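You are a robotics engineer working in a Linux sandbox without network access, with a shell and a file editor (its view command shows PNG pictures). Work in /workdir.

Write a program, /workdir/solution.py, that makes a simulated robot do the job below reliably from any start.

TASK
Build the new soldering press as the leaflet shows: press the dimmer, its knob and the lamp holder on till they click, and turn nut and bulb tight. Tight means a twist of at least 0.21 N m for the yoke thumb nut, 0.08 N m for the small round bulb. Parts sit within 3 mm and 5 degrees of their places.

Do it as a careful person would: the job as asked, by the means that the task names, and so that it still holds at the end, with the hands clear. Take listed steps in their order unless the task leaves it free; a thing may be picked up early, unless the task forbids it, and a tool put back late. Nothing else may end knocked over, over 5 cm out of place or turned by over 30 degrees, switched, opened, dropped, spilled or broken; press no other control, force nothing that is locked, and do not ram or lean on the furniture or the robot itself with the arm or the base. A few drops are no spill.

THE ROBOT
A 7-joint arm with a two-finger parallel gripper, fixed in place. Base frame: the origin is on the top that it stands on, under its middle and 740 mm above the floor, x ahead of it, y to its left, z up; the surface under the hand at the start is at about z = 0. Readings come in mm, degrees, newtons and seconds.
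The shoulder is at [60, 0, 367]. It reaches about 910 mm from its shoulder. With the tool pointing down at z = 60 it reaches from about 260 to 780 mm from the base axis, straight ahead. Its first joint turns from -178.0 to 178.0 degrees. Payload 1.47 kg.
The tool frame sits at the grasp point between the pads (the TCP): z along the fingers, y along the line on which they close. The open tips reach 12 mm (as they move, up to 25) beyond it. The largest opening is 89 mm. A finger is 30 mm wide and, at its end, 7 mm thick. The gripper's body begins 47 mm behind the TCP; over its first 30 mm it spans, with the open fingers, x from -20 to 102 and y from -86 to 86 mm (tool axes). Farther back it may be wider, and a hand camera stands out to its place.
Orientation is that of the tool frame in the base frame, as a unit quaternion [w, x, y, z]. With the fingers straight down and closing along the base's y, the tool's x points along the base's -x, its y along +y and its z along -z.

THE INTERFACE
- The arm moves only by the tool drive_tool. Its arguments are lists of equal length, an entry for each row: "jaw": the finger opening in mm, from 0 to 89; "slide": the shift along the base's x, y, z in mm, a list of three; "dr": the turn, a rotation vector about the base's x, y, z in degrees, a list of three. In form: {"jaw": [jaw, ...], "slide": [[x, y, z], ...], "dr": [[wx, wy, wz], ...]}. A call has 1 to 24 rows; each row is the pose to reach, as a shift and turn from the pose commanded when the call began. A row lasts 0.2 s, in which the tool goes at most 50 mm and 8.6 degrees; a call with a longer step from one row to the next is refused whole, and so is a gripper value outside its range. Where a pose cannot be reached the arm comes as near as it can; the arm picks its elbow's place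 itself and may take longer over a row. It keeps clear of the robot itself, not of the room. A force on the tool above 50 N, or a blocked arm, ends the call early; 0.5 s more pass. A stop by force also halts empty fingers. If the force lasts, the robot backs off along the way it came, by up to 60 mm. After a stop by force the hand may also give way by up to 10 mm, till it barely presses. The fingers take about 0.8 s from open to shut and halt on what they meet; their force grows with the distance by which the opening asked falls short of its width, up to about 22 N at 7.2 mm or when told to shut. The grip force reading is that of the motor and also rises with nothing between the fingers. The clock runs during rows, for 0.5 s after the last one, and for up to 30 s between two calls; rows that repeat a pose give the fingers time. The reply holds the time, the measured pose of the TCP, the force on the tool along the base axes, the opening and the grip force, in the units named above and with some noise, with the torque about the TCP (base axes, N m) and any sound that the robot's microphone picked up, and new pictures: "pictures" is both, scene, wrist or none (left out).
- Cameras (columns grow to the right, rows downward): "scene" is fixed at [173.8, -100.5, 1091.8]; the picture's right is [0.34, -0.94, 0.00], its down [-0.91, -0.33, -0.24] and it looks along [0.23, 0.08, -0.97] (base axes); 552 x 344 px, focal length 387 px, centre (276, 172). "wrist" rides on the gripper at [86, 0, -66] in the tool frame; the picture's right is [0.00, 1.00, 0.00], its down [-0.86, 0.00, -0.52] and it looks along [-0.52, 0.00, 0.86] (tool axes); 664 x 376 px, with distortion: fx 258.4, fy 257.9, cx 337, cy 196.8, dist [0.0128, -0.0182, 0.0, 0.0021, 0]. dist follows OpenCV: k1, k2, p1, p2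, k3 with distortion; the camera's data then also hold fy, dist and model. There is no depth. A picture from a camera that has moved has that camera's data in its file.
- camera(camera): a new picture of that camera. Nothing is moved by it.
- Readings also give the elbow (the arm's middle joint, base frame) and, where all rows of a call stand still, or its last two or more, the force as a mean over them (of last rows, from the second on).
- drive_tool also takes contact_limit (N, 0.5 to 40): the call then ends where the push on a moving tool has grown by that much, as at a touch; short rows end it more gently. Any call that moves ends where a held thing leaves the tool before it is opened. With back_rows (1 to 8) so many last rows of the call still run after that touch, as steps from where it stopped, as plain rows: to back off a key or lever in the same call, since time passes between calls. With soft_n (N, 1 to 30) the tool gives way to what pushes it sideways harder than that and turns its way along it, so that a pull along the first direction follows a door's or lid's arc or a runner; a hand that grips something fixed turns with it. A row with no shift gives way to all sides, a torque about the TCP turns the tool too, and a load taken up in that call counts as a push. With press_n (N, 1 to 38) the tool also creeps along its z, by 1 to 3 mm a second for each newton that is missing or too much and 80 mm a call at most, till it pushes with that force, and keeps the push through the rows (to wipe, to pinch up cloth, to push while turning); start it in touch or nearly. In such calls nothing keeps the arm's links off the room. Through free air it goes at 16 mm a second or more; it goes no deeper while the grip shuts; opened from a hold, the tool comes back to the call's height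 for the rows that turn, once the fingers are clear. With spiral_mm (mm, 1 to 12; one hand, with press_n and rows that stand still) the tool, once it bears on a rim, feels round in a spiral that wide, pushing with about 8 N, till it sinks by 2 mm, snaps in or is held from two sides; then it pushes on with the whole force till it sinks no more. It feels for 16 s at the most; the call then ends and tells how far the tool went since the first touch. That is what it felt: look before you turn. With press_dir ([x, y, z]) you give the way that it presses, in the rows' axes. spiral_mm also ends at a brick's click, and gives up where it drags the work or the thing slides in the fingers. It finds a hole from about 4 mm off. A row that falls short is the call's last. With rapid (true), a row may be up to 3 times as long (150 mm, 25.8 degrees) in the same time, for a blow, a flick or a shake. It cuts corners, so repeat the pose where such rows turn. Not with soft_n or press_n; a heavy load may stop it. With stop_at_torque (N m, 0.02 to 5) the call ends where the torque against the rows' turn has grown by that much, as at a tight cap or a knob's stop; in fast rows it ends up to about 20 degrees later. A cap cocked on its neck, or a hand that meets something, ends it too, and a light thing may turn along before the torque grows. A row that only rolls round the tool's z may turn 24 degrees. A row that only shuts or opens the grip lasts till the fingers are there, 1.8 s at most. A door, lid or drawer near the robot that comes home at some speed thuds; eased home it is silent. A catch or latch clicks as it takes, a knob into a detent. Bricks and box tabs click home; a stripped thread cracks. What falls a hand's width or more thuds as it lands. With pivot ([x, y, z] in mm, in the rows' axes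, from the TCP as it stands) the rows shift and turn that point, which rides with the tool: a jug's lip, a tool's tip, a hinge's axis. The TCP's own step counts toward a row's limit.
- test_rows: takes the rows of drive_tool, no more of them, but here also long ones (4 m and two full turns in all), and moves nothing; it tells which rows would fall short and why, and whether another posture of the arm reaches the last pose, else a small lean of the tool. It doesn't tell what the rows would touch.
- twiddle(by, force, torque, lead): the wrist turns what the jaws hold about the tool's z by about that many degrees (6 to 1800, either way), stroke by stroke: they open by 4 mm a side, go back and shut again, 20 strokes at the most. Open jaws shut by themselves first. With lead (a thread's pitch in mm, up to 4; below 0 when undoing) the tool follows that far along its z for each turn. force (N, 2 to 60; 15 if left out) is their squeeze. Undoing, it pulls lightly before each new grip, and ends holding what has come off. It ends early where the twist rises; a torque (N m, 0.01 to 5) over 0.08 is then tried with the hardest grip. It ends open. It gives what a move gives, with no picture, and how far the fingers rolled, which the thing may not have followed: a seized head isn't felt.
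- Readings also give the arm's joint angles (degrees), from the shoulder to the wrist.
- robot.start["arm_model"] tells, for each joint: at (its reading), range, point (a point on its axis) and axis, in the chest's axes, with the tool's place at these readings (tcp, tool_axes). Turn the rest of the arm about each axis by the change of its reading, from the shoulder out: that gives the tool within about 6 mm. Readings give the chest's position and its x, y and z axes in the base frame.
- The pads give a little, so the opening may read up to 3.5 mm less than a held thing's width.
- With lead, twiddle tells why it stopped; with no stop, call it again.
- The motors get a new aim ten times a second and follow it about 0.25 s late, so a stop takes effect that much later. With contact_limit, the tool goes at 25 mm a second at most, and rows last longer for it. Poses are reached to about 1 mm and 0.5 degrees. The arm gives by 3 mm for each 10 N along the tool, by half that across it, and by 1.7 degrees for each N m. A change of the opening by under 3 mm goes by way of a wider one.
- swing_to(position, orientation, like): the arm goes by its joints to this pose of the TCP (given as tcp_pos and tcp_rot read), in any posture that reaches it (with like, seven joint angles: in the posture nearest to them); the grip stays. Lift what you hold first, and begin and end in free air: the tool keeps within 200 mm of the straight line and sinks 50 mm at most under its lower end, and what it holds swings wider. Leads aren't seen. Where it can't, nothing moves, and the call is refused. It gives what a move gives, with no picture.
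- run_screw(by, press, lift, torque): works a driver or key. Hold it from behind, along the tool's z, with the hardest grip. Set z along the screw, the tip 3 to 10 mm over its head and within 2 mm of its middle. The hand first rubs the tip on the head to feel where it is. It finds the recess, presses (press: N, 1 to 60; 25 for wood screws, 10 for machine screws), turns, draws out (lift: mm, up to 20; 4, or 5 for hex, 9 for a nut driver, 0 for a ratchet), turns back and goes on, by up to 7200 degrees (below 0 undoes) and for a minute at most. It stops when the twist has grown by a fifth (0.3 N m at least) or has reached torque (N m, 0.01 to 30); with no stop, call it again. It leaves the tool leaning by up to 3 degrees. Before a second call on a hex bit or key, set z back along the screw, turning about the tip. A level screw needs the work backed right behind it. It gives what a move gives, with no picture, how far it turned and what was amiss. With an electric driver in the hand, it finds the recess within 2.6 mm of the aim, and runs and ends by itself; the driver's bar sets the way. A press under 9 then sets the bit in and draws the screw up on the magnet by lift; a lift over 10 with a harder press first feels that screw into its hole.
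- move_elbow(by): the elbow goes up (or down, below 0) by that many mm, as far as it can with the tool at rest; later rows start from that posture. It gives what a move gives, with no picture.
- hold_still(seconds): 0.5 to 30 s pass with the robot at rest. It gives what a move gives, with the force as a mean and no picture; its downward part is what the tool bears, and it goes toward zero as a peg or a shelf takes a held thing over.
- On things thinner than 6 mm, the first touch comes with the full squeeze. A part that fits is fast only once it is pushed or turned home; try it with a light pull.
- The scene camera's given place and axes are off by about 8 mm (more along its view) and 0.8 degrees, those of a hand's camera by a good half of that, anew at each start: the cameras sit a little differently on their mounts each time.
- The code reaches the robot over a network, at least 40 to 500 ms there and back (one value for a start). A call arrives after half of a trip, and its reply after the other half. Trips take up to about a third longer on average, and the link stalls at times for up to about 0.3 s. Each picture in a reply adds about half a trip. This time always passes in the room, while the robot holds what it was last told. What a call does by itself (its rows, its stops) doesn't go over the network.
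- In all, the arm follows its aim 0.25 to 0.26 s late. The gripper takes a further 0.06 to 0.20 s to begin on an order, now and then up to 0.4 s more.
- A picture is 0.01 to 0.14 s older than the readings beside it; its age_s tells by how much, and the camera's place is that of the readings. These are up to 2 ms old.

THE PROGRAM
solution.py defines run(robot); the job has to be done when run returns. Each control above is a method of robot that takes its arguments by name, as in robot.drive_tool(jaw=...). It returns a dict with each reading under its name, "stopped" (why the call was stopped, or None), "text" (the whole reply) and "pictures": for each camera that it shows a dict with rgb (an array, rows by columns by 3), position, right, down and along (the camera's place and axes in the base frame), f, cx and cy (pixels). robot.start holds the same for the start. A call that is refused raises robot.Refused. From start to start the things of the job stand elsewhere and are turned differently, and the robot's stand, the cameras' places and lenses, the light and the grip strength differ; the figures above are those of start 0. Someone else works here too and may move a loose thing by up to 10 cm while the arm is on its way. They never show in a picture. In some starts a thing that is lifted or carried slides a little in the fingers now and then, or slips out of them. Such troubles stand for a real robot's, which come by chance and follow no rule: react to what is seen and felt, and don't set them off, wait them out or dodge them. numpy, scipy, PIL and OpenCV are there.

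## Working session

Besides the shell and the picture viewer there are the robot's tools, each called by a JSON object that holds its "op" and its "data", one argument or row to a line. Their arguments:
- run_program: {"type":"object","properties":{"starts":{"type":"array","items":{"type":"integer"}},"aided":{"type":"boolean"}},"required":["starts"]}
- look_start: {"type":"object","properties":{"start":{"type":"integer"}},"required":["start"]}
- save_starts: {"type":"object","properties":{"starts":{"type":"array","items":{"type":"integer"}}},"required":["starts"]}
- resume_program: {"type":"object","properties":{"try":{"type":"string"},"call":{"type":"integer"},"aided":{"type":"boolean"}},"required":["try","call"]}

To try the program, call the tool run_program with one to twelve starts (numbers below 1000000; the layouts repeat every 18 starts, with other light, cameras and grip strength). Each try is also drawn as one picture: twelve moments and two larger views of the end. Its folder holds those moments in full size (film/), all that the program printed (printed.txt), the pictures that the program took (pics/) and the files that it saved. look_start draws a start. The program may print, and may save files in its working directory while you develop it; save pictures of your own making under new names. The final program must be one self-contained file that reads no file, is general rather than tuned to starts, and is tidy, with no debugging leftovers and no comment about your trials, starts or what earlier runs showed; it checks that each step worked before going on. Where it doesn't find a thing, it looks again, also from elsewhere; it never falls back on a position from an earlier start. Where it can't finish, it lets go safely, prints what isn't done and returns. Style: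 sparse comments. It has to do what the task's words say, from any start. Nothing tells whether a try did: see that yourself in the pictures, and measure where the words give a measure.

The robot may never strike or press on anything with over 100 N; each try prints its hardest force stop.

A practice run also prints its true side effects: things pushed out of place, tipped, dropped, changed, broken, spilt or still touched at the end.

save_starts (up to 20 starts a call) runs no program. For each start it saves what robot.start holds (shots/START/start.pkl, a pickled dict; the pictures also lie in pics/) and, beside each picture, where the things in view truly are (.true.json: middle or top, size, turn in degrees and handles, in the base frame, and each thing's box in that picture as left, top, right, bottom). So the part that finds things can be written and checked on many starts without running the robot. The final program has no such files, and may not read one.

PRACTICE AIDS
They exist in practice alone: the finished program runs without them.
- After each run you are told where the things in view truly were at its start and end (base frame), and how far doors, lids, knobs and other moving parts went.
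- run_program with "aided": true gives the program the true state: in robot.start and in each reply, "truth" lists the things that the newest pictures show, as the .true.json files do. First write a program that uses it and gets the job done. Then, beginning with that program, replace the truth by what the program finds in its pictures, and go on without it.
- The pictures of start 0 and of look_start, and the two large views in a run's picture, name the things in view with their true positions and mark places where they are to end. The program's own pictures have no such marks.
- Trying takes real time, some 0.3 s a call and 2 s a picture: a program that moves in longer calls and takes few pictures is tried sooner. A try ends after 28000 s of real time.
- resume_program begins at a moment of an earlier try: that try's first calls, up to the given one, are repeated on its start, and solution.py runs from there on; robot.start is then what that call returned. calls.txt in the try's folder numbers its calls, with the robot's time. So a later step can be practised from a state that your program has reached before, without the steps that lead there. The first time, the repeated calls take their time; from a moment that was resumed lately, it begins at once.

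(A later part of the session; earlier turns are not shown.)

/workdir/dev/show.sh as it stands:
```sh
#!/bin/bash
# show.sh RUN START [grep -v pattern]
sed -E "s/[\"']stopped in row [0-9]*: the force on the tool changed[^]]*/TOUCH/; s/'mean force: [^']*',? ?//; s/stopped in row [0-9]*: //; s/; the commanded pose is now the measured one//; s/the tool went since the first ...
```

```bash
cd /workdir && bash dev/show.sh 21 3 'jaw' 150 | awk '/===== bulb/{f=1} f' | tail -62; echo; bash dev/show.sh 21 10 'XXX' 150 | awk '/===== holder/{f=1} f' | head -50
```

```text
368/515s turned twist 0.000 5.2 side -0.64 [0.6 -0.2 -3.0] [-0.3 -0.1 -0.6]
377/527s   settled [0.0 0.1 -0.1] axis [-0.2 -0.2 63.8] stroke 100
384/539s turned twist -0.025 6.0 side -1.32 [1.3 -0.4 -2.9] [0.2 0.4 -1.3]
387/544s   settled [0.1 0.2 -0.6] axis [0.0 -0.4 63.8] stroke 100
394/557s turned twist -0.015 6.7 side -0.89 [0.8 -0.5 -0.2] [-0.3 0.1 -1.4]
407/572s   settled [0.7 -0.8 0.1] axis [-0.1 -0.2 63.8] stroke 100
411/580s HEARD pop in swing_to
413/582s turned twist -0.020 2.3 side -0.11 [0.1 -0.1 0.3] [1.1 -0.4 0.8]
415/585s press again holder slant 40
420/591s before holder score 0.76 support 0.51 n 106 (3.4 1.4) (3.4 1.4)
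424/598s closed 35.8 36 27.7 [0.0 0.2 0.0]
425/600s press 3 [-0.8 0.5 3.0] snaps 4 pops 2
426/602s HEARD snap in drive_tool
426/602s press 5 [-2.3 0.9 4.4] snaps 5 pops 2
444/623s   settled [-0.1 -0.3 -0.7] axis [0.0 2.1 62.3] stroke 100
446/628s HEARD pop in swing_to
448/630s turned twist 0.015 17.0 side 0.13 [-0.2 -0.2 0.3] [-0.2 -1.5 -0.4]
450/634s press again holder slant 40
455/641s before holder score 0.74 support 0.49 n 106 (1.2 1.0) (1.2 1.0)
459/648s HEARD snap in drive_tool
459/648s closed 35.7 36 27.8 [-1.6 -0.1 0.7]
460/650s press 3 [-2.7 0.1 3.0] snaps 6 pops 3
467/661s HEARD pop in drive_tool
bulb: the fingers met something at the bulb
468/663s ===== bulb
475/672s close bulb 2 score 1.08 support 0.66 n 172 (8.0 1.3) [1.0 44.6]
475/672s plan bulb slant 0 hold 4.0 take 0.0 ahead 0.0  [0.0 0.0 61.8]
481/683s before bulb score 0.67 support 0.62 n 86 (0.9 0.7) (0.7 1.1)
485/690s closed 44.7 44.6 27.6 [-0.2 -0.1 0.0]
486/690s held bulb 0.44 [-0.2 0.0 -0.1]
490/695s refit base 0.77 n 388 [0.2 -0.1 -0.0] [0.0 0.0 0.2]
490/695s in hand bulb n 95 0.36 [-0.1 0.1 0.0] -0.0 0.36 [-0.1 0.1 0.1] -0.0 0.36 [-0.1 0.1 0.1] -0.2 
490/695s held bulb 0.36 [-0.1 0.1 0.1]
490/695s refit holder 0.26 n 117 [0.7 -0.2 0.1] [0.1 0.2 -0.0]
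492/700s   at [0.2 0.4 12.5] F [0.3 -0.3 -1.2] 
500/711s seated? bulb score 0.12 support 0.11 n 172 [0.5 0.3 17.6] tilt 1.3
505/718s seated? bulb score 0.11 support 0.10 n 171 [-1.4 0.4 19.3] tilt 2.3
510/728s seated? bulb score 0.09 support 0.09 n 157 [0.2 0.2 4.0] tilt 0.6
bulb: the bulb is not in its seat
510/728s ===== bulb
517/735s close bulb 2 score 0.14 support 0.05 n 172 (4.0 1.9) [1.0 54.6]
526/745s found bulb 0.87
535/758s close bulb 2 score 0.95 support 0.56 n 164 (5.6 6.8) [1.0 23.7]
535/758s plan bulb slant 10 hold 4.0 take 0.9 ahead 0.1  [0.0 1.8 61.7]
540/768s before bulb score 0.59 support 0.41 n 87 (0.5 0.1) (0.4 0.4)
bulb: the fingers met something at the bulb
543/774s ===== bulb
551/788s close bulb 2 score 1.09 support 0.65 n 156 (2.8 4.8) [1.0 23.6]
551/788s plan bulb slant 20 hold 4.0 take 1.1 ahead 0.3  [0.0 3.6 61.2]
557/804s before bulb score 0.80 support 0.50 n 78 (0.4 0.5) (0.7 0.9)
bulb: the fingers met something at the bulb
560/810s ===== bulb
568/824s close bulb 2 score 1.09 support 0.65 n 156 (1.0 1.6) [1.0 23.8]
568/824s plan bulb slant 20 hold 4.0 take 1.2 ahead 0.3  [0.0 3.6 61.2]
574/840s before bulb score 0.84 support 0.49 n 79 (0.8 0.3) (0.5 0.3)
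bulb: the fingers met something at the bulb
577/846s ===== bulb
585/860s close bulb 2 score 1.10 support 0.66 n 152 (2.5 5.3) [1.0 24.3]
585/860s plan bulb slant 20 hold 4.0 take 1.5 ahead 0.3  [0.0 3.6 61.2]
591/875s before bulb score 0.74 support 0.47 n 79 (0.6 0.7) (0.4 0.3)
bulb: the fingers met something at the bulb
Not done: bulb, left rod, right rod, left spacer, right spacer, left spring, right spring, carriage, yoke, nut, guard, iron

215/336s ===== holder
234/365s found holder 0.82
242/390s close holder 2 score 0.90 support 0.55 n 239 (1.0 1.6) [-0.0 19.2]
242/390s plan holder slant 90 hold 0.8 take 1.6 ahead 18.4 stage [0.0 11.6 26.5]
248/404s before holder score 0.61 support 0.53 n 143 (0.9 0.6) (0.2 0.3)
251/409s closed 35.0 36 27.4 [-0.1 0.1 0.1]
252/409s held holder 0.52 [0.2 0.0 -0.0]
257/420s in hand holder n 119 0.50 [0.0 -0.2 -0.2] 0.2 0.50 [0.1 -0.2 -0.2] 0.2 0.50 [0.0 -0.1 -0.1] 0.4 
257/420s held holder 0.50 [0.1 -0.2 -0.2]
269/437s close holder 2 score 1.09 support 0.72 n 280 (1.3 0.2) [-0.0 18.3]
269/437s plan holder slant 40 hold 1.8 take 2.2 ahead 1.5  [0.0 15.2 44.6]
275/445s before holder score 1.01 support 0.66 n 151 (1.3 0.2) (0.2 0.2)
278/451s closed 35.7 36 27.6 [-0.0 0.0 0.2]
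279/451s held holder 0.61 [-0.3 -0.1 -0.6]
281/456s STOP the held thing left the tool
holder: the holder slipped out of the fingers
294/475s refit base 0.69 n 2556 [-0.2 0.3 -0.5] [0.1 0.1 -0.2]
294/475s seated? nest score 0.89 support 0.49 n 542 [-0.1 0.1 0.8] tilt 0.3
294/475s seated? knob score 1.16 support 0.72 n 185 [0.8 -0.3 1.0] tilt 0.9
294/475s ===== holder
302/485s found holder 1.02
308/493s close holder 2 score 0.92 support 0.63 n 296 (0.9 2.1) [-1.0 42.8]
308/493s plan holder slant 140 hold 1.8 take 1.7 ahead 20.6 stage [0.0 -15.2 8.4]
314/504s before holder score 1.00 support 0.75 n 131 (0.9 0.5) (0.3 0.0)
317/508s closed 35.3 36 28.1 [0.0 0.1 0.3]
318/508s held holder 0.64 [-0.1 -0.1 -0.0]
324/520s in hand holder n 84 0.54 [0.2 -0.1 0.0] 0.0 0.56 [0.6 -0.2 -0.5] 0.0 0.56 [0.5 -0.2 -0.3] 0.9 
324/520s held holder 0.56 [0.6 -0.2 -0.5]
336/538s close holder 2 score 0.85 support 0.58 n 263 (3.4 1.3) [0.0 18.2]
336/538s plan holder slant 40 hold 1.8 take 2.6 ahead 1.5  [0.0 15.2 44.6]
340/545s before holder score 1.01 support 0.65 n 153 (1.5 0.7) (0.9 0.3)
343/550s closed 35.5 36 28.1 [-0.1 0.1 0.2]
344/550s held holder 0.65 [-0.1 0.1 -0.1]
holder: swing_to was refused: it found no way there; nothing moved
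347/551s ===== holder
353/559s close holder 2 score 0.85 support 0.55 n 89 (0.7 1.6) [-0.0 115.9]
353/559s plan holder slant 30 hold 1.6 take 2.6 ahead 0.9  [0.0 11.8 46.9]
354/561s HEARD thud in drive_tool
355/563s STOP the force on the tool passed its limit at 50 N (the readings are from after the stop); the
holder: stopped on the way: the force on the tool passed its limit at 50 N (the readings are from after the stop)
359/569s in hand holder n 87 0.05 [0.1 -0.0 0.2] -0.0 0.14 [3.2 0.0 3.9] -0.1 0.15 [3.1 0.0 3.8] -0.9 
359/569s held holder 0.14 [3.2 0.0 3.9]
373/588s refit base 0.72 n 2487 [0.2 -0.1 -0.1] [0.0 -0.0 0.0]
373/588s seated? nest score 0.91 support 0.49 n 515 [-0.1 -0.0 1.0] tilt 0.6
373/588s seated? knob score 1.14 support 0.70 n 187 [0.8 -0.4 0.9] tilt 0.4
373/588s ===== holder
379/595s close holder 2 score -0.05 support 0.03 n 284 (1.3 1.3) [1.0 -5.5]
388/607s found holder 0.48
406/632s found holder 0.68
412/646s close holder 2 score 0.44 support 0.18 n 240 (9.5 20.9) [0.2 14.6]
```

```bash
cd /workdir; ls; wc -l src/*.py; cat dev/build.py; cat dev/wrap.py
```

```text
dev
pics
runs
shots
solution.py
src
start0
v
   92 src/10_geometry.py
  202 src/20_shapes.py
  193 src/30_parts.py
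  148 src/40_kinematics.py
  211 src/45_fitting.py
   72 src/47_search.py
  192 src/50_arm.py
  287 src/55_watch.py
  164 src/60_grasp.py
  103 src/65_handle.py
  212 src/68_mount.py
  125 src/70_job.py
 2001 total
"""build.py [final] | [resume RUN START STEP] [extra dev file ...]"""
import sys,glob,pickle,re,ast
args=sys.argv[1:]; files=sorted(glob.glob('/workdir/src/*.py')); tail=''
if args[:1]==['resume']:
    marks=pickle.load(open('/workdir/runs/%03d_start%s/marks.pkl'%(int(args[1]),args[2]),'rb'))
    m=[m for m in marks if (m['kind']=='state' and m['name']==args[3]) or str(m['call'])==args[3]][0]
    tail='RESUME = %r\n'%pickle.dumps(m['state']); print('resume at call',m['call']); args=args[4:]
final='final' in args
extra=[f'/workdir/dev/{a}.py' for a in args if a!='final']+([] if final else ['/workdir/dev/wrap.py'])
text='\n\n\n'.join(open(f).read().strip('\n') for f in files+extra)+'\n'+tail
if final:
    text=''.join(l for l in text.splitlines(True) if not l.lstrip().startswith(('note(','checkpoint(','keep('))).replace('restore(builder) or ','')
open('/workdir/solution.py','w').write(text); compile(text,'solution.py','exec'); print(len(text.splitlines()),'lines')


# ---- dev logging
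import pickle as _pickle, time as _time, traceback as _tb, os as _os
np.set_printoptions(precision=1, suppress=True, linewidth=250)
_L = None
_marks = []
RESUME = None
def note(*a):
    def f(x):
        if isinstance(x, (float, np.floating)): return '%.1f' % x
        if isinstance(x, tuple): return '(' + ' '.join(f(y) for y in x) + ')'
        if isinstance(x, np.ndarray): return '[' + ' '.join('%.1f' % y for y in x.ravel()) + ']'
        return str(x)
    print('%d/%.0fs' % (len(_L.log) - 1, _L.t), *[f(x) for x in a])
def keep(kind, **kw):
    _marks.append(dict(kind=kind, call=len(_L.log) - 1, **kw))
def _state(b):
    return dict(pairs=list(b.lens.pairs[:40]), drift=b.lens.drift, mount=b.lens.mount, gain=b.lens.gain, zones=b.zones, aim=b.aim, jaw=b.jaw, done=set(b.done), width=b.width, snaps=b.snaps, pops=b.pops, lost={n: p.lost_at for n, p in b.parts.items()},
                held=b.held and b.held.name, grasp=b.grasp,
                things={n: (t.parent and t.parent.name, t.local) for n, t in b.things.items()})
class _Guard(BaseException): pass
STEP_LIMIT, RUN_LIMIT = 600, 3000
_t0 = [None, None]
def checkpoint(b, name):
    if _t0[1] != name: _t0[:] = _L.t, name
    note('=====', name); keep('state', name=name, state=_state(b)); _dump()
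def _dump():
    _pickle.dump(_marks, open('marks.pkl', 'wb'))
def restore(b):
    global _B
    _B = b
    if RESUME is None: return False
    s = _pickle.loads(RESUME)
    b.lens.mount, b.lens.gain, b.zones, b.aim, b.jaw, b.done, b.width, b.grasp = (s[k] for k in ('mount', 'gain', 'zones', 'aim', 'jaw', 'done', 'width', 'grasp'))
    b.lens.pairs, b.lens.drift = s['pairs'], s['drift']
    b.held = b.things.get(s['held']); b.done = set(b.done); b.snaps, b.pops = s['snaps'], s['pops']
    for n, p in s.get('lost', {}).items(): b.parts[n].lost_at = p
    for n, (p, T) in s['things'].items(): b.things[n].parent, b.things[n].local = b.things.get(p), T
    return True
class _Logger:
    def __init__(s, robot):
        s._r = robot; s.Refused = robot.Refused; s.start = robot.start; s.log = [('start', {}, s._slim(robot.start))]; s.t = s.t0 = robot.start.get('t', 0)
    def _slim(s, r):
        r = dict(r)
        if r.get('pictures'):
            r['pictures'] = {k: dict(p, rgb=cv2.imencode('.png', p['rgb'])[1]) for k, p in r['pictures'].items()}
        return r
    def __getattr__(s, name):
        def f(**kw):
            if _t0[0] is not None and (s.t - _t0[0] > STEP_LIMIT or s.t - s.t0 > RUN_LIMIT): raise _Guard('TIME GUARD')
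            try: r = getattr(s._r, name)(**kw)
            except s.Refused as e:
                s.log.append((name, kw, str(e))); raise
            s.t = r.get('t', s.t)
            s.log.append((name, kw, s._slim(r)))
            if r.get('heard'): note('HEARD', r['heard'], 'in', name)
            if r.get('stopped') and 'changed by as much' not in r['stopped']: note('STOP', r['stopped'][:90])
            if name == 'camera': keep('picture', state=_state(_B))
            return r
        return f
_run = run
def run(robot):
    global _L
    L = _L = _Logger(robot); t = _time.time(); c = _time.process_time()
    import sys, io
    out, sys.stdout = sys.stdout, open('notes.txt', 'w', buffering=1)
    try: _run(L)
    except (Exception, _Guard): print(_tb.format_exc())
    finally:
        sys.stdout.close(); sys.stdout = out
        _dump(); _pickle.dump(L.log, open('log.pkl', 'wb')); print('wall %.0f cpu %.0f calls %d' % (_time.time() - t, _time.process_time() - c, len(L.log)))
        print(open('notes.txt').read()[-100:])
```

```bash
cd /workdir; cat src/10_geometry.py src/20_shapes.py src/30_parts.py
```

```text
"""Builds the soldering press. Lengths are in mm, angles in degrees, poses are 4 x 4 matrices."""
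from collections import namedtuple
from contextlib import suppress
from functools import cached_property
from itertools import groupby, product

import cv2
import numpy as np
from scipy.spatial.transform import Rotation

X, Y, Z = np.eye(3)


def unit(v):
    v = np.asarray(v, float)
    return v / np.maximum(np.linalg.norm(v, axis=-1, keepdims=True), 1e-9)


def shift(*v):
    T = np.eye(4)
    T[:3, 3] = np.ravel(v)
    return T


def turn(axis, angle=1.0):
    T = np.eye(4)
    T[:3, :3] = cv2.Rodrigues(np.radians(np.asarray(axis, float) * angle))[0]
    return T


def frame(x, y, z, origin=(0, 0, 0)):
    T = shift(origin)
    T[:3, :3] = np.array([x, y, z]).T
    return T


def inv(T):
    out = np.eye(4)
    out[:3, :3] = T[:3, :3].T
    out[:3, 3] = -T[:3, :3].T @ T[:3, 3]
    return out


def apply(T, points):
    return np.asarray(points, float) @ T[:3, :3].T + T[:3, 3]


def rotvec(T):
    return Rotation.from_matrix(T[..., :3, :3]).as_rotvec(degrees=True)


def about(point, T):
    return shift(point) @ T @ shift(-np.asarray(point, float))


def gap(A, B):
    """Distance and angle between two poses."""
    return np.linalg.norm(A[:3, 3] - B[:3, 3]), np.linalg.norm(rotvec(A @ inv(B)))


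def blend(A, B, share):
    T = turn(rotvec(B @ inv(A)), share) @ A
    T[:3, 3] = A[:3, 3] + share * (B[:3, 3] - A[:3, 3])
    return T


def line(A, B, step=20.0, angle=5.0):
    d, a = gap(A, B)
    n = max(1, int(np.ceil(max(d / step, a / angle))))
    return [blend(A, B, (i + 1) / n) for i in range(n)]


def angle_between(a, b):
    return np.degrees(np.arccos(np.clip(unit(a) @ unit(b), -1, 1)))


def swing_onto(a, b):
    """The least turn that takes direction a to direction b."""
    axis = np.cross(a, b)
    if np.linalg.norm(axis) < 1e-9:
        axis = np.cross(a, X if abs(a[0]) < 0.9 else Y)
    return turn(unit(axis), angle_between(a, b))


def heading(T):
    return np.degrees(np.arctan2(T[1, 0], T[0, 0]))


def compass(angle):
    return np.array([np.cos(np.radians(angle)), np.sin(np.radians(angle)), 0.0])


# ---------------------------------------------------------------- shapes

CORNERS = np.array([(x, y, z) for x in (-1, 1) for y in (-1, 1) for z in (-1, 1)])


def block(x, y, z):
    low, high = np.array([x, y, z], float).T
    return shift((low + high) / 2), (high - low) / 2, False


def post(r, z, x=0.0, y=0.0):
    return shift(x, y, sum(z) / 2), np.array([r, r, (z[1] - z[0]) / 2]), True


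def moved(T, blocks, grow=0.0):
    return [(T @ B, half + grow, is_round) for B, half, is_round in blocks]


class Shape:
    """Edges and outlines to look for in pictures, and the blocks that make up the body."""

    def __init__(self, pitch=2.5, cover=1.0):
        self.pitch = pitch
        self.cover = cover  # the share of its outline that an open coil fills
        self.creases = np.zeros((0, 12))  # point, direction, normals of the two faces
        self.flanks = np.zeros((0, 6))  # axis x, y, height, radius, normal's radial and axial part
        self.domes = []
        self.blocks = []
        self.holes = []
        self.coats = {}

    def steps(self, length, least=1):
        n = max(least, int(length / self.pitch + 0.37))
        return (np.arange(n)[:, None] + 0.5) / n

    def crease(self, *columns):
        self.creases = np.vstack([self.creases, np.hstack(np.broadcast_arrays(*columns))])

    def edge(self, a, b, one, other):
        a, b = np.array(a, float), np.array(b, float)
        self.crease(a + self.steps(np.linalg.norm(b - a)) * (b - a), unit(b - a), one, other)

    def ring(self, r, z, x=0.0, y=0.0, one=(0, 1), other=(0, 1)):
        a = 2 * np.pi * self.steps(2 * np.pi * r, 12)
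        out = np.cos(a) * X + np.sin(a) * Y
        self.crease(r * out + (x, y, z), np.cross(Z, out), one[0] * out + one[1] * Z, other[0] * out + other[1] * Z)
        return self

    def bore(self, r, z, x=0.0, y=0.0, ends=(0, 1)):
        self.holes.append(post(r, z, x, y))
        for end in ends:
            self.ring(r, z[end], x, y, (0, 2 * end - 1), (0, 2 * end - 1))
        return self

    def paint(self, colour):
        """Gives this colour to the blocks that have none yet."""
        for i in range(len(self.blocks)):
            self.coats.setdefault(i, colour)
        return self

    @cached_property
    def bounds(self):
        points = np.vstack([self.creases[:, :3]] + [apply(T, CORNERS * half) for T, half, _ in self.blocks])
        return np.array([points.min(0), points.max(0)])

    @property
    def middle(self):
        return self.bounds.mean(0)

    @cached_property
    def balls(self):
        """Spheres that roughly fill the body."""
        found = []
        for T, half, is_round in self.blocks:
            r = half[0] if is_round and half[2] > half[0] else min(half.min(), 8)
            axes = [np.linspace(r - h, h - r, int(np.ceil(2 * (h - r) / max(r, 6))) + 1) for h in half]
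            p = np.stack(np.meshgrid(*axes), -1).reshape(-1, 3)
            if is_round:
                p[:, :2] *= np.minimum(1, (half[0] - r) / (np.hypot(p[:, :1], p[:, 1:2]) + 1e-9))
            found.append(np.column_stack([apply(T, p), np.full(len(p), r)]))
        return np.vstack(found)

    @cached_property
    def spots(self):
        """Points on the painted faces: place, normal, colour."""
        rng, found = np.random.default_rng(0), [np.zeros((0, 9))]
        for i, colour in self.coats.items():
            T, half, is_round = self.blocks[i]
            areas = np.array([half[1] * half[2], half[0] * half[2], half[0] * half[1]])
            n = int(8 * areas.sum() / self.pitch ** 2 / 3) + 1
            normal = np.eye(3)[rng.choice(3, n, p=areas / areas.sum())] * rng.choice((-1, 1), (n, 1))
            p = np.where(normal, normal * half, rng.uniform(-1, 1, (n, 3)) * np.maximum(half - 1.5, 0))
            if is_round:
                out, side = unit(rng.normal(size=(n, 3)) * (1, 1, 0)), normal[:, 2:] == 0
                p = out * np.where(side, half[0], (half[0] - 1.5) * np.sqrt(rng.random((n, 1)))) + p * Z
                normal = np.where(side, out, normal)
            p = apply(T, p)
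            others = self.blocks[:i] + self.blocks[i + 1:] + self.holes
            free = clearance(np.column_stack([p + normal, np.zeros(n)])[:, None], others) > 0.9
            found.append(np.hstack([p, normal @ T[:3, :3].T, np.tile(colour, (n, 1))])[free])
        return np.vstack(found)

    def prism(self, corners, z, foot=True):
        corners = np.column_stack([corners, np.zeros(len(corners))])
        sides = unit(np.cross(np.roll(corners, -1, 0) - corners, Z))
        for i, a in enumerate(corners):
            b = corners[(i + 1) % len(corners)]
            self.edge(a + z[1] * Z, b + z[1] * Z, sides[i], Z)
            if foot:
                self.edge(a + z[0] * Z, b + z[0] * Z, sides[i], -Z)
                self.edge(a + z[0] * Z, a + z[1] * Z, sides[i], sides[i - 1])
        return self

    def box(self, x, y, z, foot=True):
        self.blocks.append(block(x, y, z))
        return self.prism([(x[0], y[0]), (x[1], y[0]), (x[1], y[1]), (x[0], y[1])], z, foot)

    def tee(self, half_bar, half_depth, half_stem, stem_end, height):
        a, b, c = half_bar, half_depth, half_stem
        side = np.sign(stem_end)
        corners = side * np.array([(-a, -b), (a, -b), (a, b), (c, b), (c, abs(stem_end)), (-c, abs(stem_end)),
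                                   (-c, b), (-a, b)])
        self.blocks += [block((-a, a), (-b, b), (0, height)), block((-c, c), sorted((0, stem_end)), (0, height))]
        return self.prism(corners, (0, height))

    def lathe(self, profile, x=0.0, y=0.0, rims=None):
        """A round body from (radius, height) pairs, bottom to top. Its sharp bends, or those named, are edges."""
        p = np.array([(0, profile[0][1])] + list(profile) + [(0, profile[-1][1])], float)
        along = np.diff(p, axis=0)
        normal = unit(along[:, ::-1] * (1, -1))
        for i in range(len(along)):
            if (i and normal[i] @ normal[i - 1] < 0.8) if rims is None else i in rims:
                self.ring(p[i, 0], p[i, 1], x, y, normal[i - 1], normal[i])
            if along[i, 1] > 0:
                spots = p[i] + self.steps(np.linalg.norm(along[i])) * along[i]
                self.flanks = np.vstack([self.flanks] + [(x, y, z, r, *normal[i]) for r, z in spots])
                self.blocks.append(post(min(p[i:i + 2, 0]), p[i:i + 2, 1], x, y))
        return self

    def dome(self, r, z, lowest):
        self.domes.append((r, z, lowest))
        self.blocks += [post(0.8 * r, (z - 0.6 * r, z + 0.6 * r)), post(0.98 * r, (z - 0.2 * r, z + 0.2 * r))]
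        return self

    def add(self, other, T):
        creases = np.hstack([apply(T, other.creases[:, :3])] +
                            [other.creases[:, k:k + 3] @ T[:3, :3].T for k in (3, 6, 9)])
        self.creases = np.vstack([self.creases, creases])
        self.flanks = np.vstack([self.flanks, np.hstack([apply(T, other.flanks[:, :3]), other.flanks[:, 3:]])])
        self.blocks += moved(T, other.blocks)
        return self

    def contour(self, eye):
        """Points on the edges, the directions across them, and which face the eye."""
        c = self.creases
        sight = unit(eye - c[:, :3])
        facing = np.column_stack([(c[:, 6:9] * sight).sum(1), (c[:, 9:] * sight).sum(1)])
        points, across = [c[:, :3]], [unit(np.cross(c[:, 3:6], sight))]
        shown = [(facing.max(1) > 0.08) & (np.abs((c[:, 3:6] * sight).sum(1)) < 0.95)]
        f = self.flanks
        d = eye - f[:, :3]
        cos = (f[:, 3] - f[:, 5] * d[:, 2] / f[:, 4]) / np.maximum(np.hypot(d[:, 0], d[:, 1]), 1e-6)
        for side in (-1, 1):
            a = (np.arctan2(d[:, 1], d[:, 0]) + side * np.arccos(np.clip(cos, -1, 1)))[:, None]
            out = np.cos(a) * X + np.sin(a) * Y
            points.append(f[:, :3] + f[:, 3:4] * out)
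            across.append(f[:, 4:5] * out + f[:, 5:] * Z)
            shown.append((np.abs(cos) < 0.95) & (np.abs(unit(d)[:, 2]) < 0.975))
        for r, z, lowest in self.domes:
            d = eye - z * Z
            lean = r / np.linalg.norm(d)
            a = 2 * np.pi * self.steps(2 * np.pi * r)
            out = apply(swing_onto(Z, d), np.sqrt(1 - lean ** 2) * (np.cos(a) * X + np.sin(a) * Y) + lean * Z)
            points.append(z * Z + r * out)
            across.append(out)
            shown.append(points[-1][:, 2] > lowest)
        return np.vstack(points), np.vstack(across), np.concatenate(shown)


def hidden(points, eye, blocks):
    """Which points have a block between them and the eye."""
    if not blocks or not len(points):
        return np.zeros(len(points), bool)
    T, half, is_round = (np.array(column) for column in zip(*blocks))
    middle = points.mean(0)
    sight = unit(eye - middle)
    offset = T[:, :3, 3] - middle
    off_line = np.linalg.norm(offset - np.maximum(offset @ sight, 0)[:, None] * sight, axis=1)
    near = off_line < np.linalg.norm(half, axis=1) + np.linalg.norm(points - middle, axis=1).max()
    T, half, is_round = T[near], half[near][:, None], is_round[near]
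    p = (points - T[:, None, :3, 3]) @ T[:, :3, :3]
    d = (eye - T[:, None, :3, 3]) @ T[:, :3, :3] - p + 1e-7
    a, b = (-half - p) / d, (half - p) / d
    enter, leave = np.minimum(a, b).max(2), np.maximum(a, b).min(2)
    p, d, r = p[is_round, :, :2], d[is_round, :, :2], half[is_round, :, 0]
    dd, pd = (d * d).sum(2), (p * d).sum(2)
    root = np.sqrt(np.maximum(pd * pd - dd * ((p * p).sum(2) - r * r), 0))
    enter[is_round] = np.maximum(enter[is_round], (-pd - root) / dd)
    leave[is_round] = np.minimum(leave[is_round], (-pd + root) / dd)
    return (np.maximum(enter, 0) + 1e-4 < np.minimum(leave, 1)).any(0)


# ---------------------------------------------------------------- the kit

YELLOW, STEEL, ALLOY, BRASS = (210, 170, 90), (100, 98, 95), (190, 188, 180), (165, 132, 50)
BRICK, RED, ORANGE, BROWN = (159, 84, 59), (188, 58, 50), (225, 143, 40), (85, 58, 48)
CREAM, WHITE, GREEN, PINE = (225, 214, 193), (226, 219, 206), (85, 154, 97), (215, 165, 107)
BLUED = (50, 54, 68)
PLATE = 20.4


class Thing:
    """Something on the bench. Its place is kept in the frame of what carries it."""

    def __init__(self, name, shape):
        self.name, self.shape = name, shape
        self.parent = self.local = None

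    @property
    def pose(self):
        return self.local if self.parent is None else self.parent.pose @ self.local

    @pose.setter
    def pose(self, T):
        self.put(T, self.parent)

    def put(self, T, parent=None):
        self.parent, self.local = parent, T if parent is None else inv(parent.pose) @ T

    @property
    def middle(self):
        return apply(self.pose, self.shape.middle)

    @property
    def blocks(self):
        return [] if self.local is None else moved(self.pose, self.shape.blocks)


class Part(Thing):
    """turns: how many ways round it looks the same, 0 if it is round. lies: the tilts it can come to rest in.

    grips: closing axis, width, middle and half size of the faces that the pads may touch.
    """

    def __init__(self, name, shape, turns, lies, grips):
        super().__init__(name, shape)
        self.turns, self.grips = turns, grips
        self.spins = np.array([turn(Z, a) for a in range(0, 360, 360 // (turns or 24))])
        self.rests = [self.resting(axis, angle) for axis, angle in [(X, 0)] + lies]
        self.score, self.lost_at = 0.0, None

    def resting(self, axis, angle):
        T = turn(axis, angle)
        heights = list(apply(T, self.shape.creases[:, :3])[:, 2]) + [T[2, 2] * z - r for r, z, _ in self.shape.domes]
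        return shift(*-apply(T, self.shape.middle)[:2], -min(heights)) @ T

    def levelled(self, T):
        """The pose without the slight tilt of a fit; a round part that lies has its x level."""
        z = T[:3, 2]
        if z[2] > 0.995 and self.shape.bounds[1, 2] < 100:
            return about(apply(T, self.shape.middle), swing_onto(z, Z)) @ T
        if not self.turns and abs(z[2]) < 0.995:
            x = unit(np.cross(Z, z))
            return frame(x, np.cross(z, x), z, T[:3, 3])
        return T

    def yaws(self, rest, step):
        upright = abs(rest[2, 2]) > 0.999
        return [0] if upright and not self.turns else np.arange(0, 360 / (self.turns if upright else 1), step)


def base_shape():
    s = Shape(3).box((-110, 110), (-75, 75), (0, PLATE), foot=False).paint(YELLOW)
    for x in (-42, 42):
        s.lathe([(16.7, PLATE), (16.7, 23.5), (10.6, 23.5), (10.6, 56)], x, 12).bore(5.7, (20, 56), x, 12, [1])
    for x, y, a, b, top in ((0, -36, 20.5, 15.5, 27.5), (-80, -34, 15.5, 27.5, 26.3)):
        corners = np.array([(-1, -1), (1, -1), (1, 1), (-1, 1)])
        s.prism(corners * (a + 3, b + 3) + (x, y), (PLATE, top)).prism(corners[::-1] * (a, b) + (x, y), (PLATE, top))
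        for k in (-1, 1):
            s.blocks += [block(sorted((x + k * a, x + k * (a + 3))), (y - b - 3, y + b + 3), (20, top)),
                         block((x - a, x + a), sorted((y + k * b, y + k * (b + 3))), (20, top))]
    s.lathe([(18.6, PLATE), (18.6, 31.6)], 82, -36).bore(8.4, (20, 31.6), 82, -36, [1])
    return s.box((-24.7, 24.7), (43.3, 70.7), (PLATE, 200)).lathe([(3.8, 200), (3.8, 230)], 0, 57)


def stand_shape():
    return Shape(3).box((-52, 52), (-130, 130), (0, 30)).lathe([(12, 30), (12, 130)], 0, 100)


def rack_shape():
    return Shape(3).box((-27, 27), (-100, 100), (0, 28)).ring(12.3, 28, 0, -70).ring(8.3, 28).ring(13.3, 28, 0, 70)


def leaflet_shape():
    s, normal = Shape(6), unit((0, -268, 145))
    corners = np.array([(-210.5, 0, 0), (210.5, 0, 0), (210.5, 145, 268), (-210.5, 145, 268)])
    for a, b in zip(corners, np.roll(corners, -1, 0)):
        s.edge(a, b, normal, normal)
    s.blocks = (moved(turn(X, 61.6), [block((-210, 210), (2, 305), (-8, -0.5))])
                + moved(shift(0, 192, 0) @ turn(X, 105), [block((-210, 210), (0, 230), (0, 40))])
                + [block((-210, 210), (8, 192), (0, 3))])
    return s


def kit():
    anvil = Shape(2).box((-19.6, 19.6), (-14.6, 14.6), (0, 30)).paint(STEEL)
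    nest = Shape(2).box((-20, -6.5), (-13, 13), (0, 12)).box((6.5, 20), (-13, 13), (0, 12))
    nest.blocks.append(block((-20, 20), (-13, 13), (0, 9.7)))
    carriage = Shape(3).tee(58, 14, 22, -70, 34).bore(12.3, (0, 34), 0, -48).paint(PINE)
    yoke = Shape(3).tee(56, 13, 16, 60, 12).bore(4.6, (0, 12), 0, 45).paint(ALLOY)
    for k in (-1, 1):
        anvil.lathe([(2.5, 30), (2.5, 36), (1.3, 38)], 14 * k)
        nest.bore(2.8, (0, 12), 14 * k).paint(BRICK)
        nest.edge((-6.5, 13 * k, 9.7), (6.5, 13 * k, 9.7), k * Y, Z)
        nest.edge((-6.5, 13 * k, 0), (6.5, 13 * k, 0), k * Y, -Z)
        carriage.bore(6.3, (0, 34), 42 * k)
        yoke.bore(4.5, (0, 12), 42 * k)
    dimmer = Shape(2).box((-15, 15), (-27, 27), (0, 20)).paint(CREAM)
    dimmer.box((-10.7, 10.7), (14.5, 24.6), (20, 27.7)).paint(GREEN).lathe([(3, 20), (3, 32)], 0, -11)
    knob = Shape(2).lathe([(11, 0), (11, 16.6), (9.4, 18)]).bore(3.2, (0, 12), ends=[0]).paint(RED)
    holder = Shape(2).lathe([(7, 0), (7, 10.4)]).paint(BRASS)
    holder.lathe([(17.5, 10.4), (17.5, 42)]).bore(13.4, (20, 42), ends=[1]).paint(BROWN)
    bulb = Shape(2).lathe([(10, 0), (12.5, 6), (12.5, 19), (14.6, 21), (16.2, 26), (17.4, 32), (19.5, 38)], rims=[1])
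    bulb.dome(22.3, 51.3, 38).paint(WHITE)
    rod = Shape(3).lathe([(6, 0), (6, 180), (4, 180), (4, 193), (2, 197)])
    spacer = Shape(2).lathe([(10.4, 0), (10.4, 26)]).bore(6.5, (0, 26)).paint(WHITE)
    spring = Shape(2, 0.75).lathe([(8.6, 1.2), (8.6, 39.2)]).paint(BLUED)
    nut = Shape(2).lathe([(8, 0), (8, 5), (14.8, 5), (14.8, 16)]).bore(4.4, (0, 16)).paint(BRASS)
    guard = Shape(2).lathe([(11.7, 0), (11.7, 21), (20, 21), (20, 32)]).bore(8.5, (0, 32)).paint(ORANGE)
    iron = Shape(3).lathe([(8, 0), (8, 94), (13, 94), (13, 155), (10.5, 194), (6.5, 194), (6.5, 204)])

    def barrel(width, low, high):
        return [(X, width, (0, 0, (low + high) / 2), (0, 0, (high - low) / 2))]

    def brick(x, y, z):
        return [(X, x, (0, 0, z / 2), (0, y / 2, z / 2)), (Y, y, (0, 0, z / 2), (x / 2, 0, z / 2))]

    def tee(stem, bar, middle, reach, z):
        return [(X, stem, (0, middle, z / 2), (0, reach, z / 2))] + [
            (Y, bar, (x, 0, z / 2), (16, 0, z / 2)) for x in (-40, 40)]

    side, over = (X, 90), (X, 180)
    parts = [Part('anvil', anvil, 2, [side, (Y, 90), (X, 152)], brick(40, 30, 30)),
             Part('nest', nest, 2, [side, (Y, 90), over], brick(40, 26, 12)),
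             Part('dimmer', dimmer, 1, [(Y, 90), (Y, -90), side, (X, -90), (Y, 146), (Y, -146)], brick(30, 54, 20)),
             Part('knob', knob, 0, [side, over], barrel(22, 0, 16.6)),
             Part('holder', holder, 0, [side, over, (X, 45)], barrel(36, 11, 42)),
             Part('bulb', bulb, 0, [(X, 78)], barrel(44.6, 51.3, 51.3)),
             Part('carriage', carriage, 1, [(X, -90)], tee(44, 28, -42, 27, 34)),
             Part('yoke', yoke, 1, [side], tee(32, 26, 37, 23, 12)),
             Part('nut', nut, 0, [side], barrel(29.8, 5, 16)),
             Part('guard', guard, 0, [(X, 69), side, over], barrel(40, 21, 32)),
             Part('iron', iron, 0, [side], barrel(26, 100, 160))]
    for k in ('left', 'right'):
        parts += [Part(k + ' rod', rod, 0, [side], barrel(12, 90, 180)),
                  Part(k + ' spacer', spacer, 0, [side], barrel(20.8, 0, 26)),
                  Part(k + ' spring', spring, 0, [side], barrel(19, 0, 40))]
    return {part.name: part for part in parts}


STAND_PLACES = {'left rod': (-28, 25, 4), 'right rod': (28, 25, 4), 'left spring': (-28, -40, 30),
                'right spring': (28, -40, 30), 'left spacer': (-28, -100, 30), 'right spacer': (28, -100, 30),
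                'iron': (0, 100, 36)}
RACK_PLACES = {'guard': (0, -70, 8), 'holder': (0, 0, 17.6), 'bulb': (0, 70, 8)}


Thread = namedtuple('Thread', 'pitch release torque')  # release: the height at which the part is let go onto it


class Step:
    """The part's seat on what carries it, and the heights over the seat at which it can meet a rim."""

    def __init__(self, part, parent, seat, rims, click=False, slides=False, thread=None):
        self.part, self.parent, self.seat, self.rims = part, parent, shift(seat), rims
        self.click, self.slides, self.thread = click, slides, thread


STEPS = {step.part: step for step in [
    Step('anvil', 'base', (0, -36, PLATE), [7]),
    Step('nest', 'anvil', (0, 0, 30), [8]),
    Step('dimmer', 'base', (-80, -34, PLATE), [6], click=True),
    Step('knob', 'dimmer', (0, -11, 20), [12], click=True),
    Step('holder', 'base', (82, -36, 21.2), [10.4], click=True),
    Step('bulb', 'holder', (0, 0, 21), [21], thread=Thread(3.6, 12, 0.115)),
    Step('left rod', 'base', (-42, 12, PLATE), [35.6]),
    Step('right rod', 'base', (42, 12, PLATE), [35.6]),
    Step('left spacer', 'left rod', (0, 0, 35.6), [161.4, 144.4], slides=True),
    Step('right spacer', 'right rod', (0, 0, 35.6), [161.4, 144.4], slides=True),
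    Step('left spring', 'left rod', (0, 0, 61.6), [135.4, 118.4], slides=True),
    Step('right spring', 'right rod', (0, 0, 61.6), [135.4, 118.4], slides=True),
    Step('carriage', 'base', (0, 12, 122), [95.4, 78.4]),
    Step('yoke', 'base', (0, 12, 200), [30, 17.4]),
    Step('nut', 'base', (0, 57, 212), [18], thread=Thread(1.25, 6, 0.26)),
    Step('guard', 'carriage', (0, -48, 13), [21]),
    Step('iron', 'guard', (0, 0, -62), [94])]}
```

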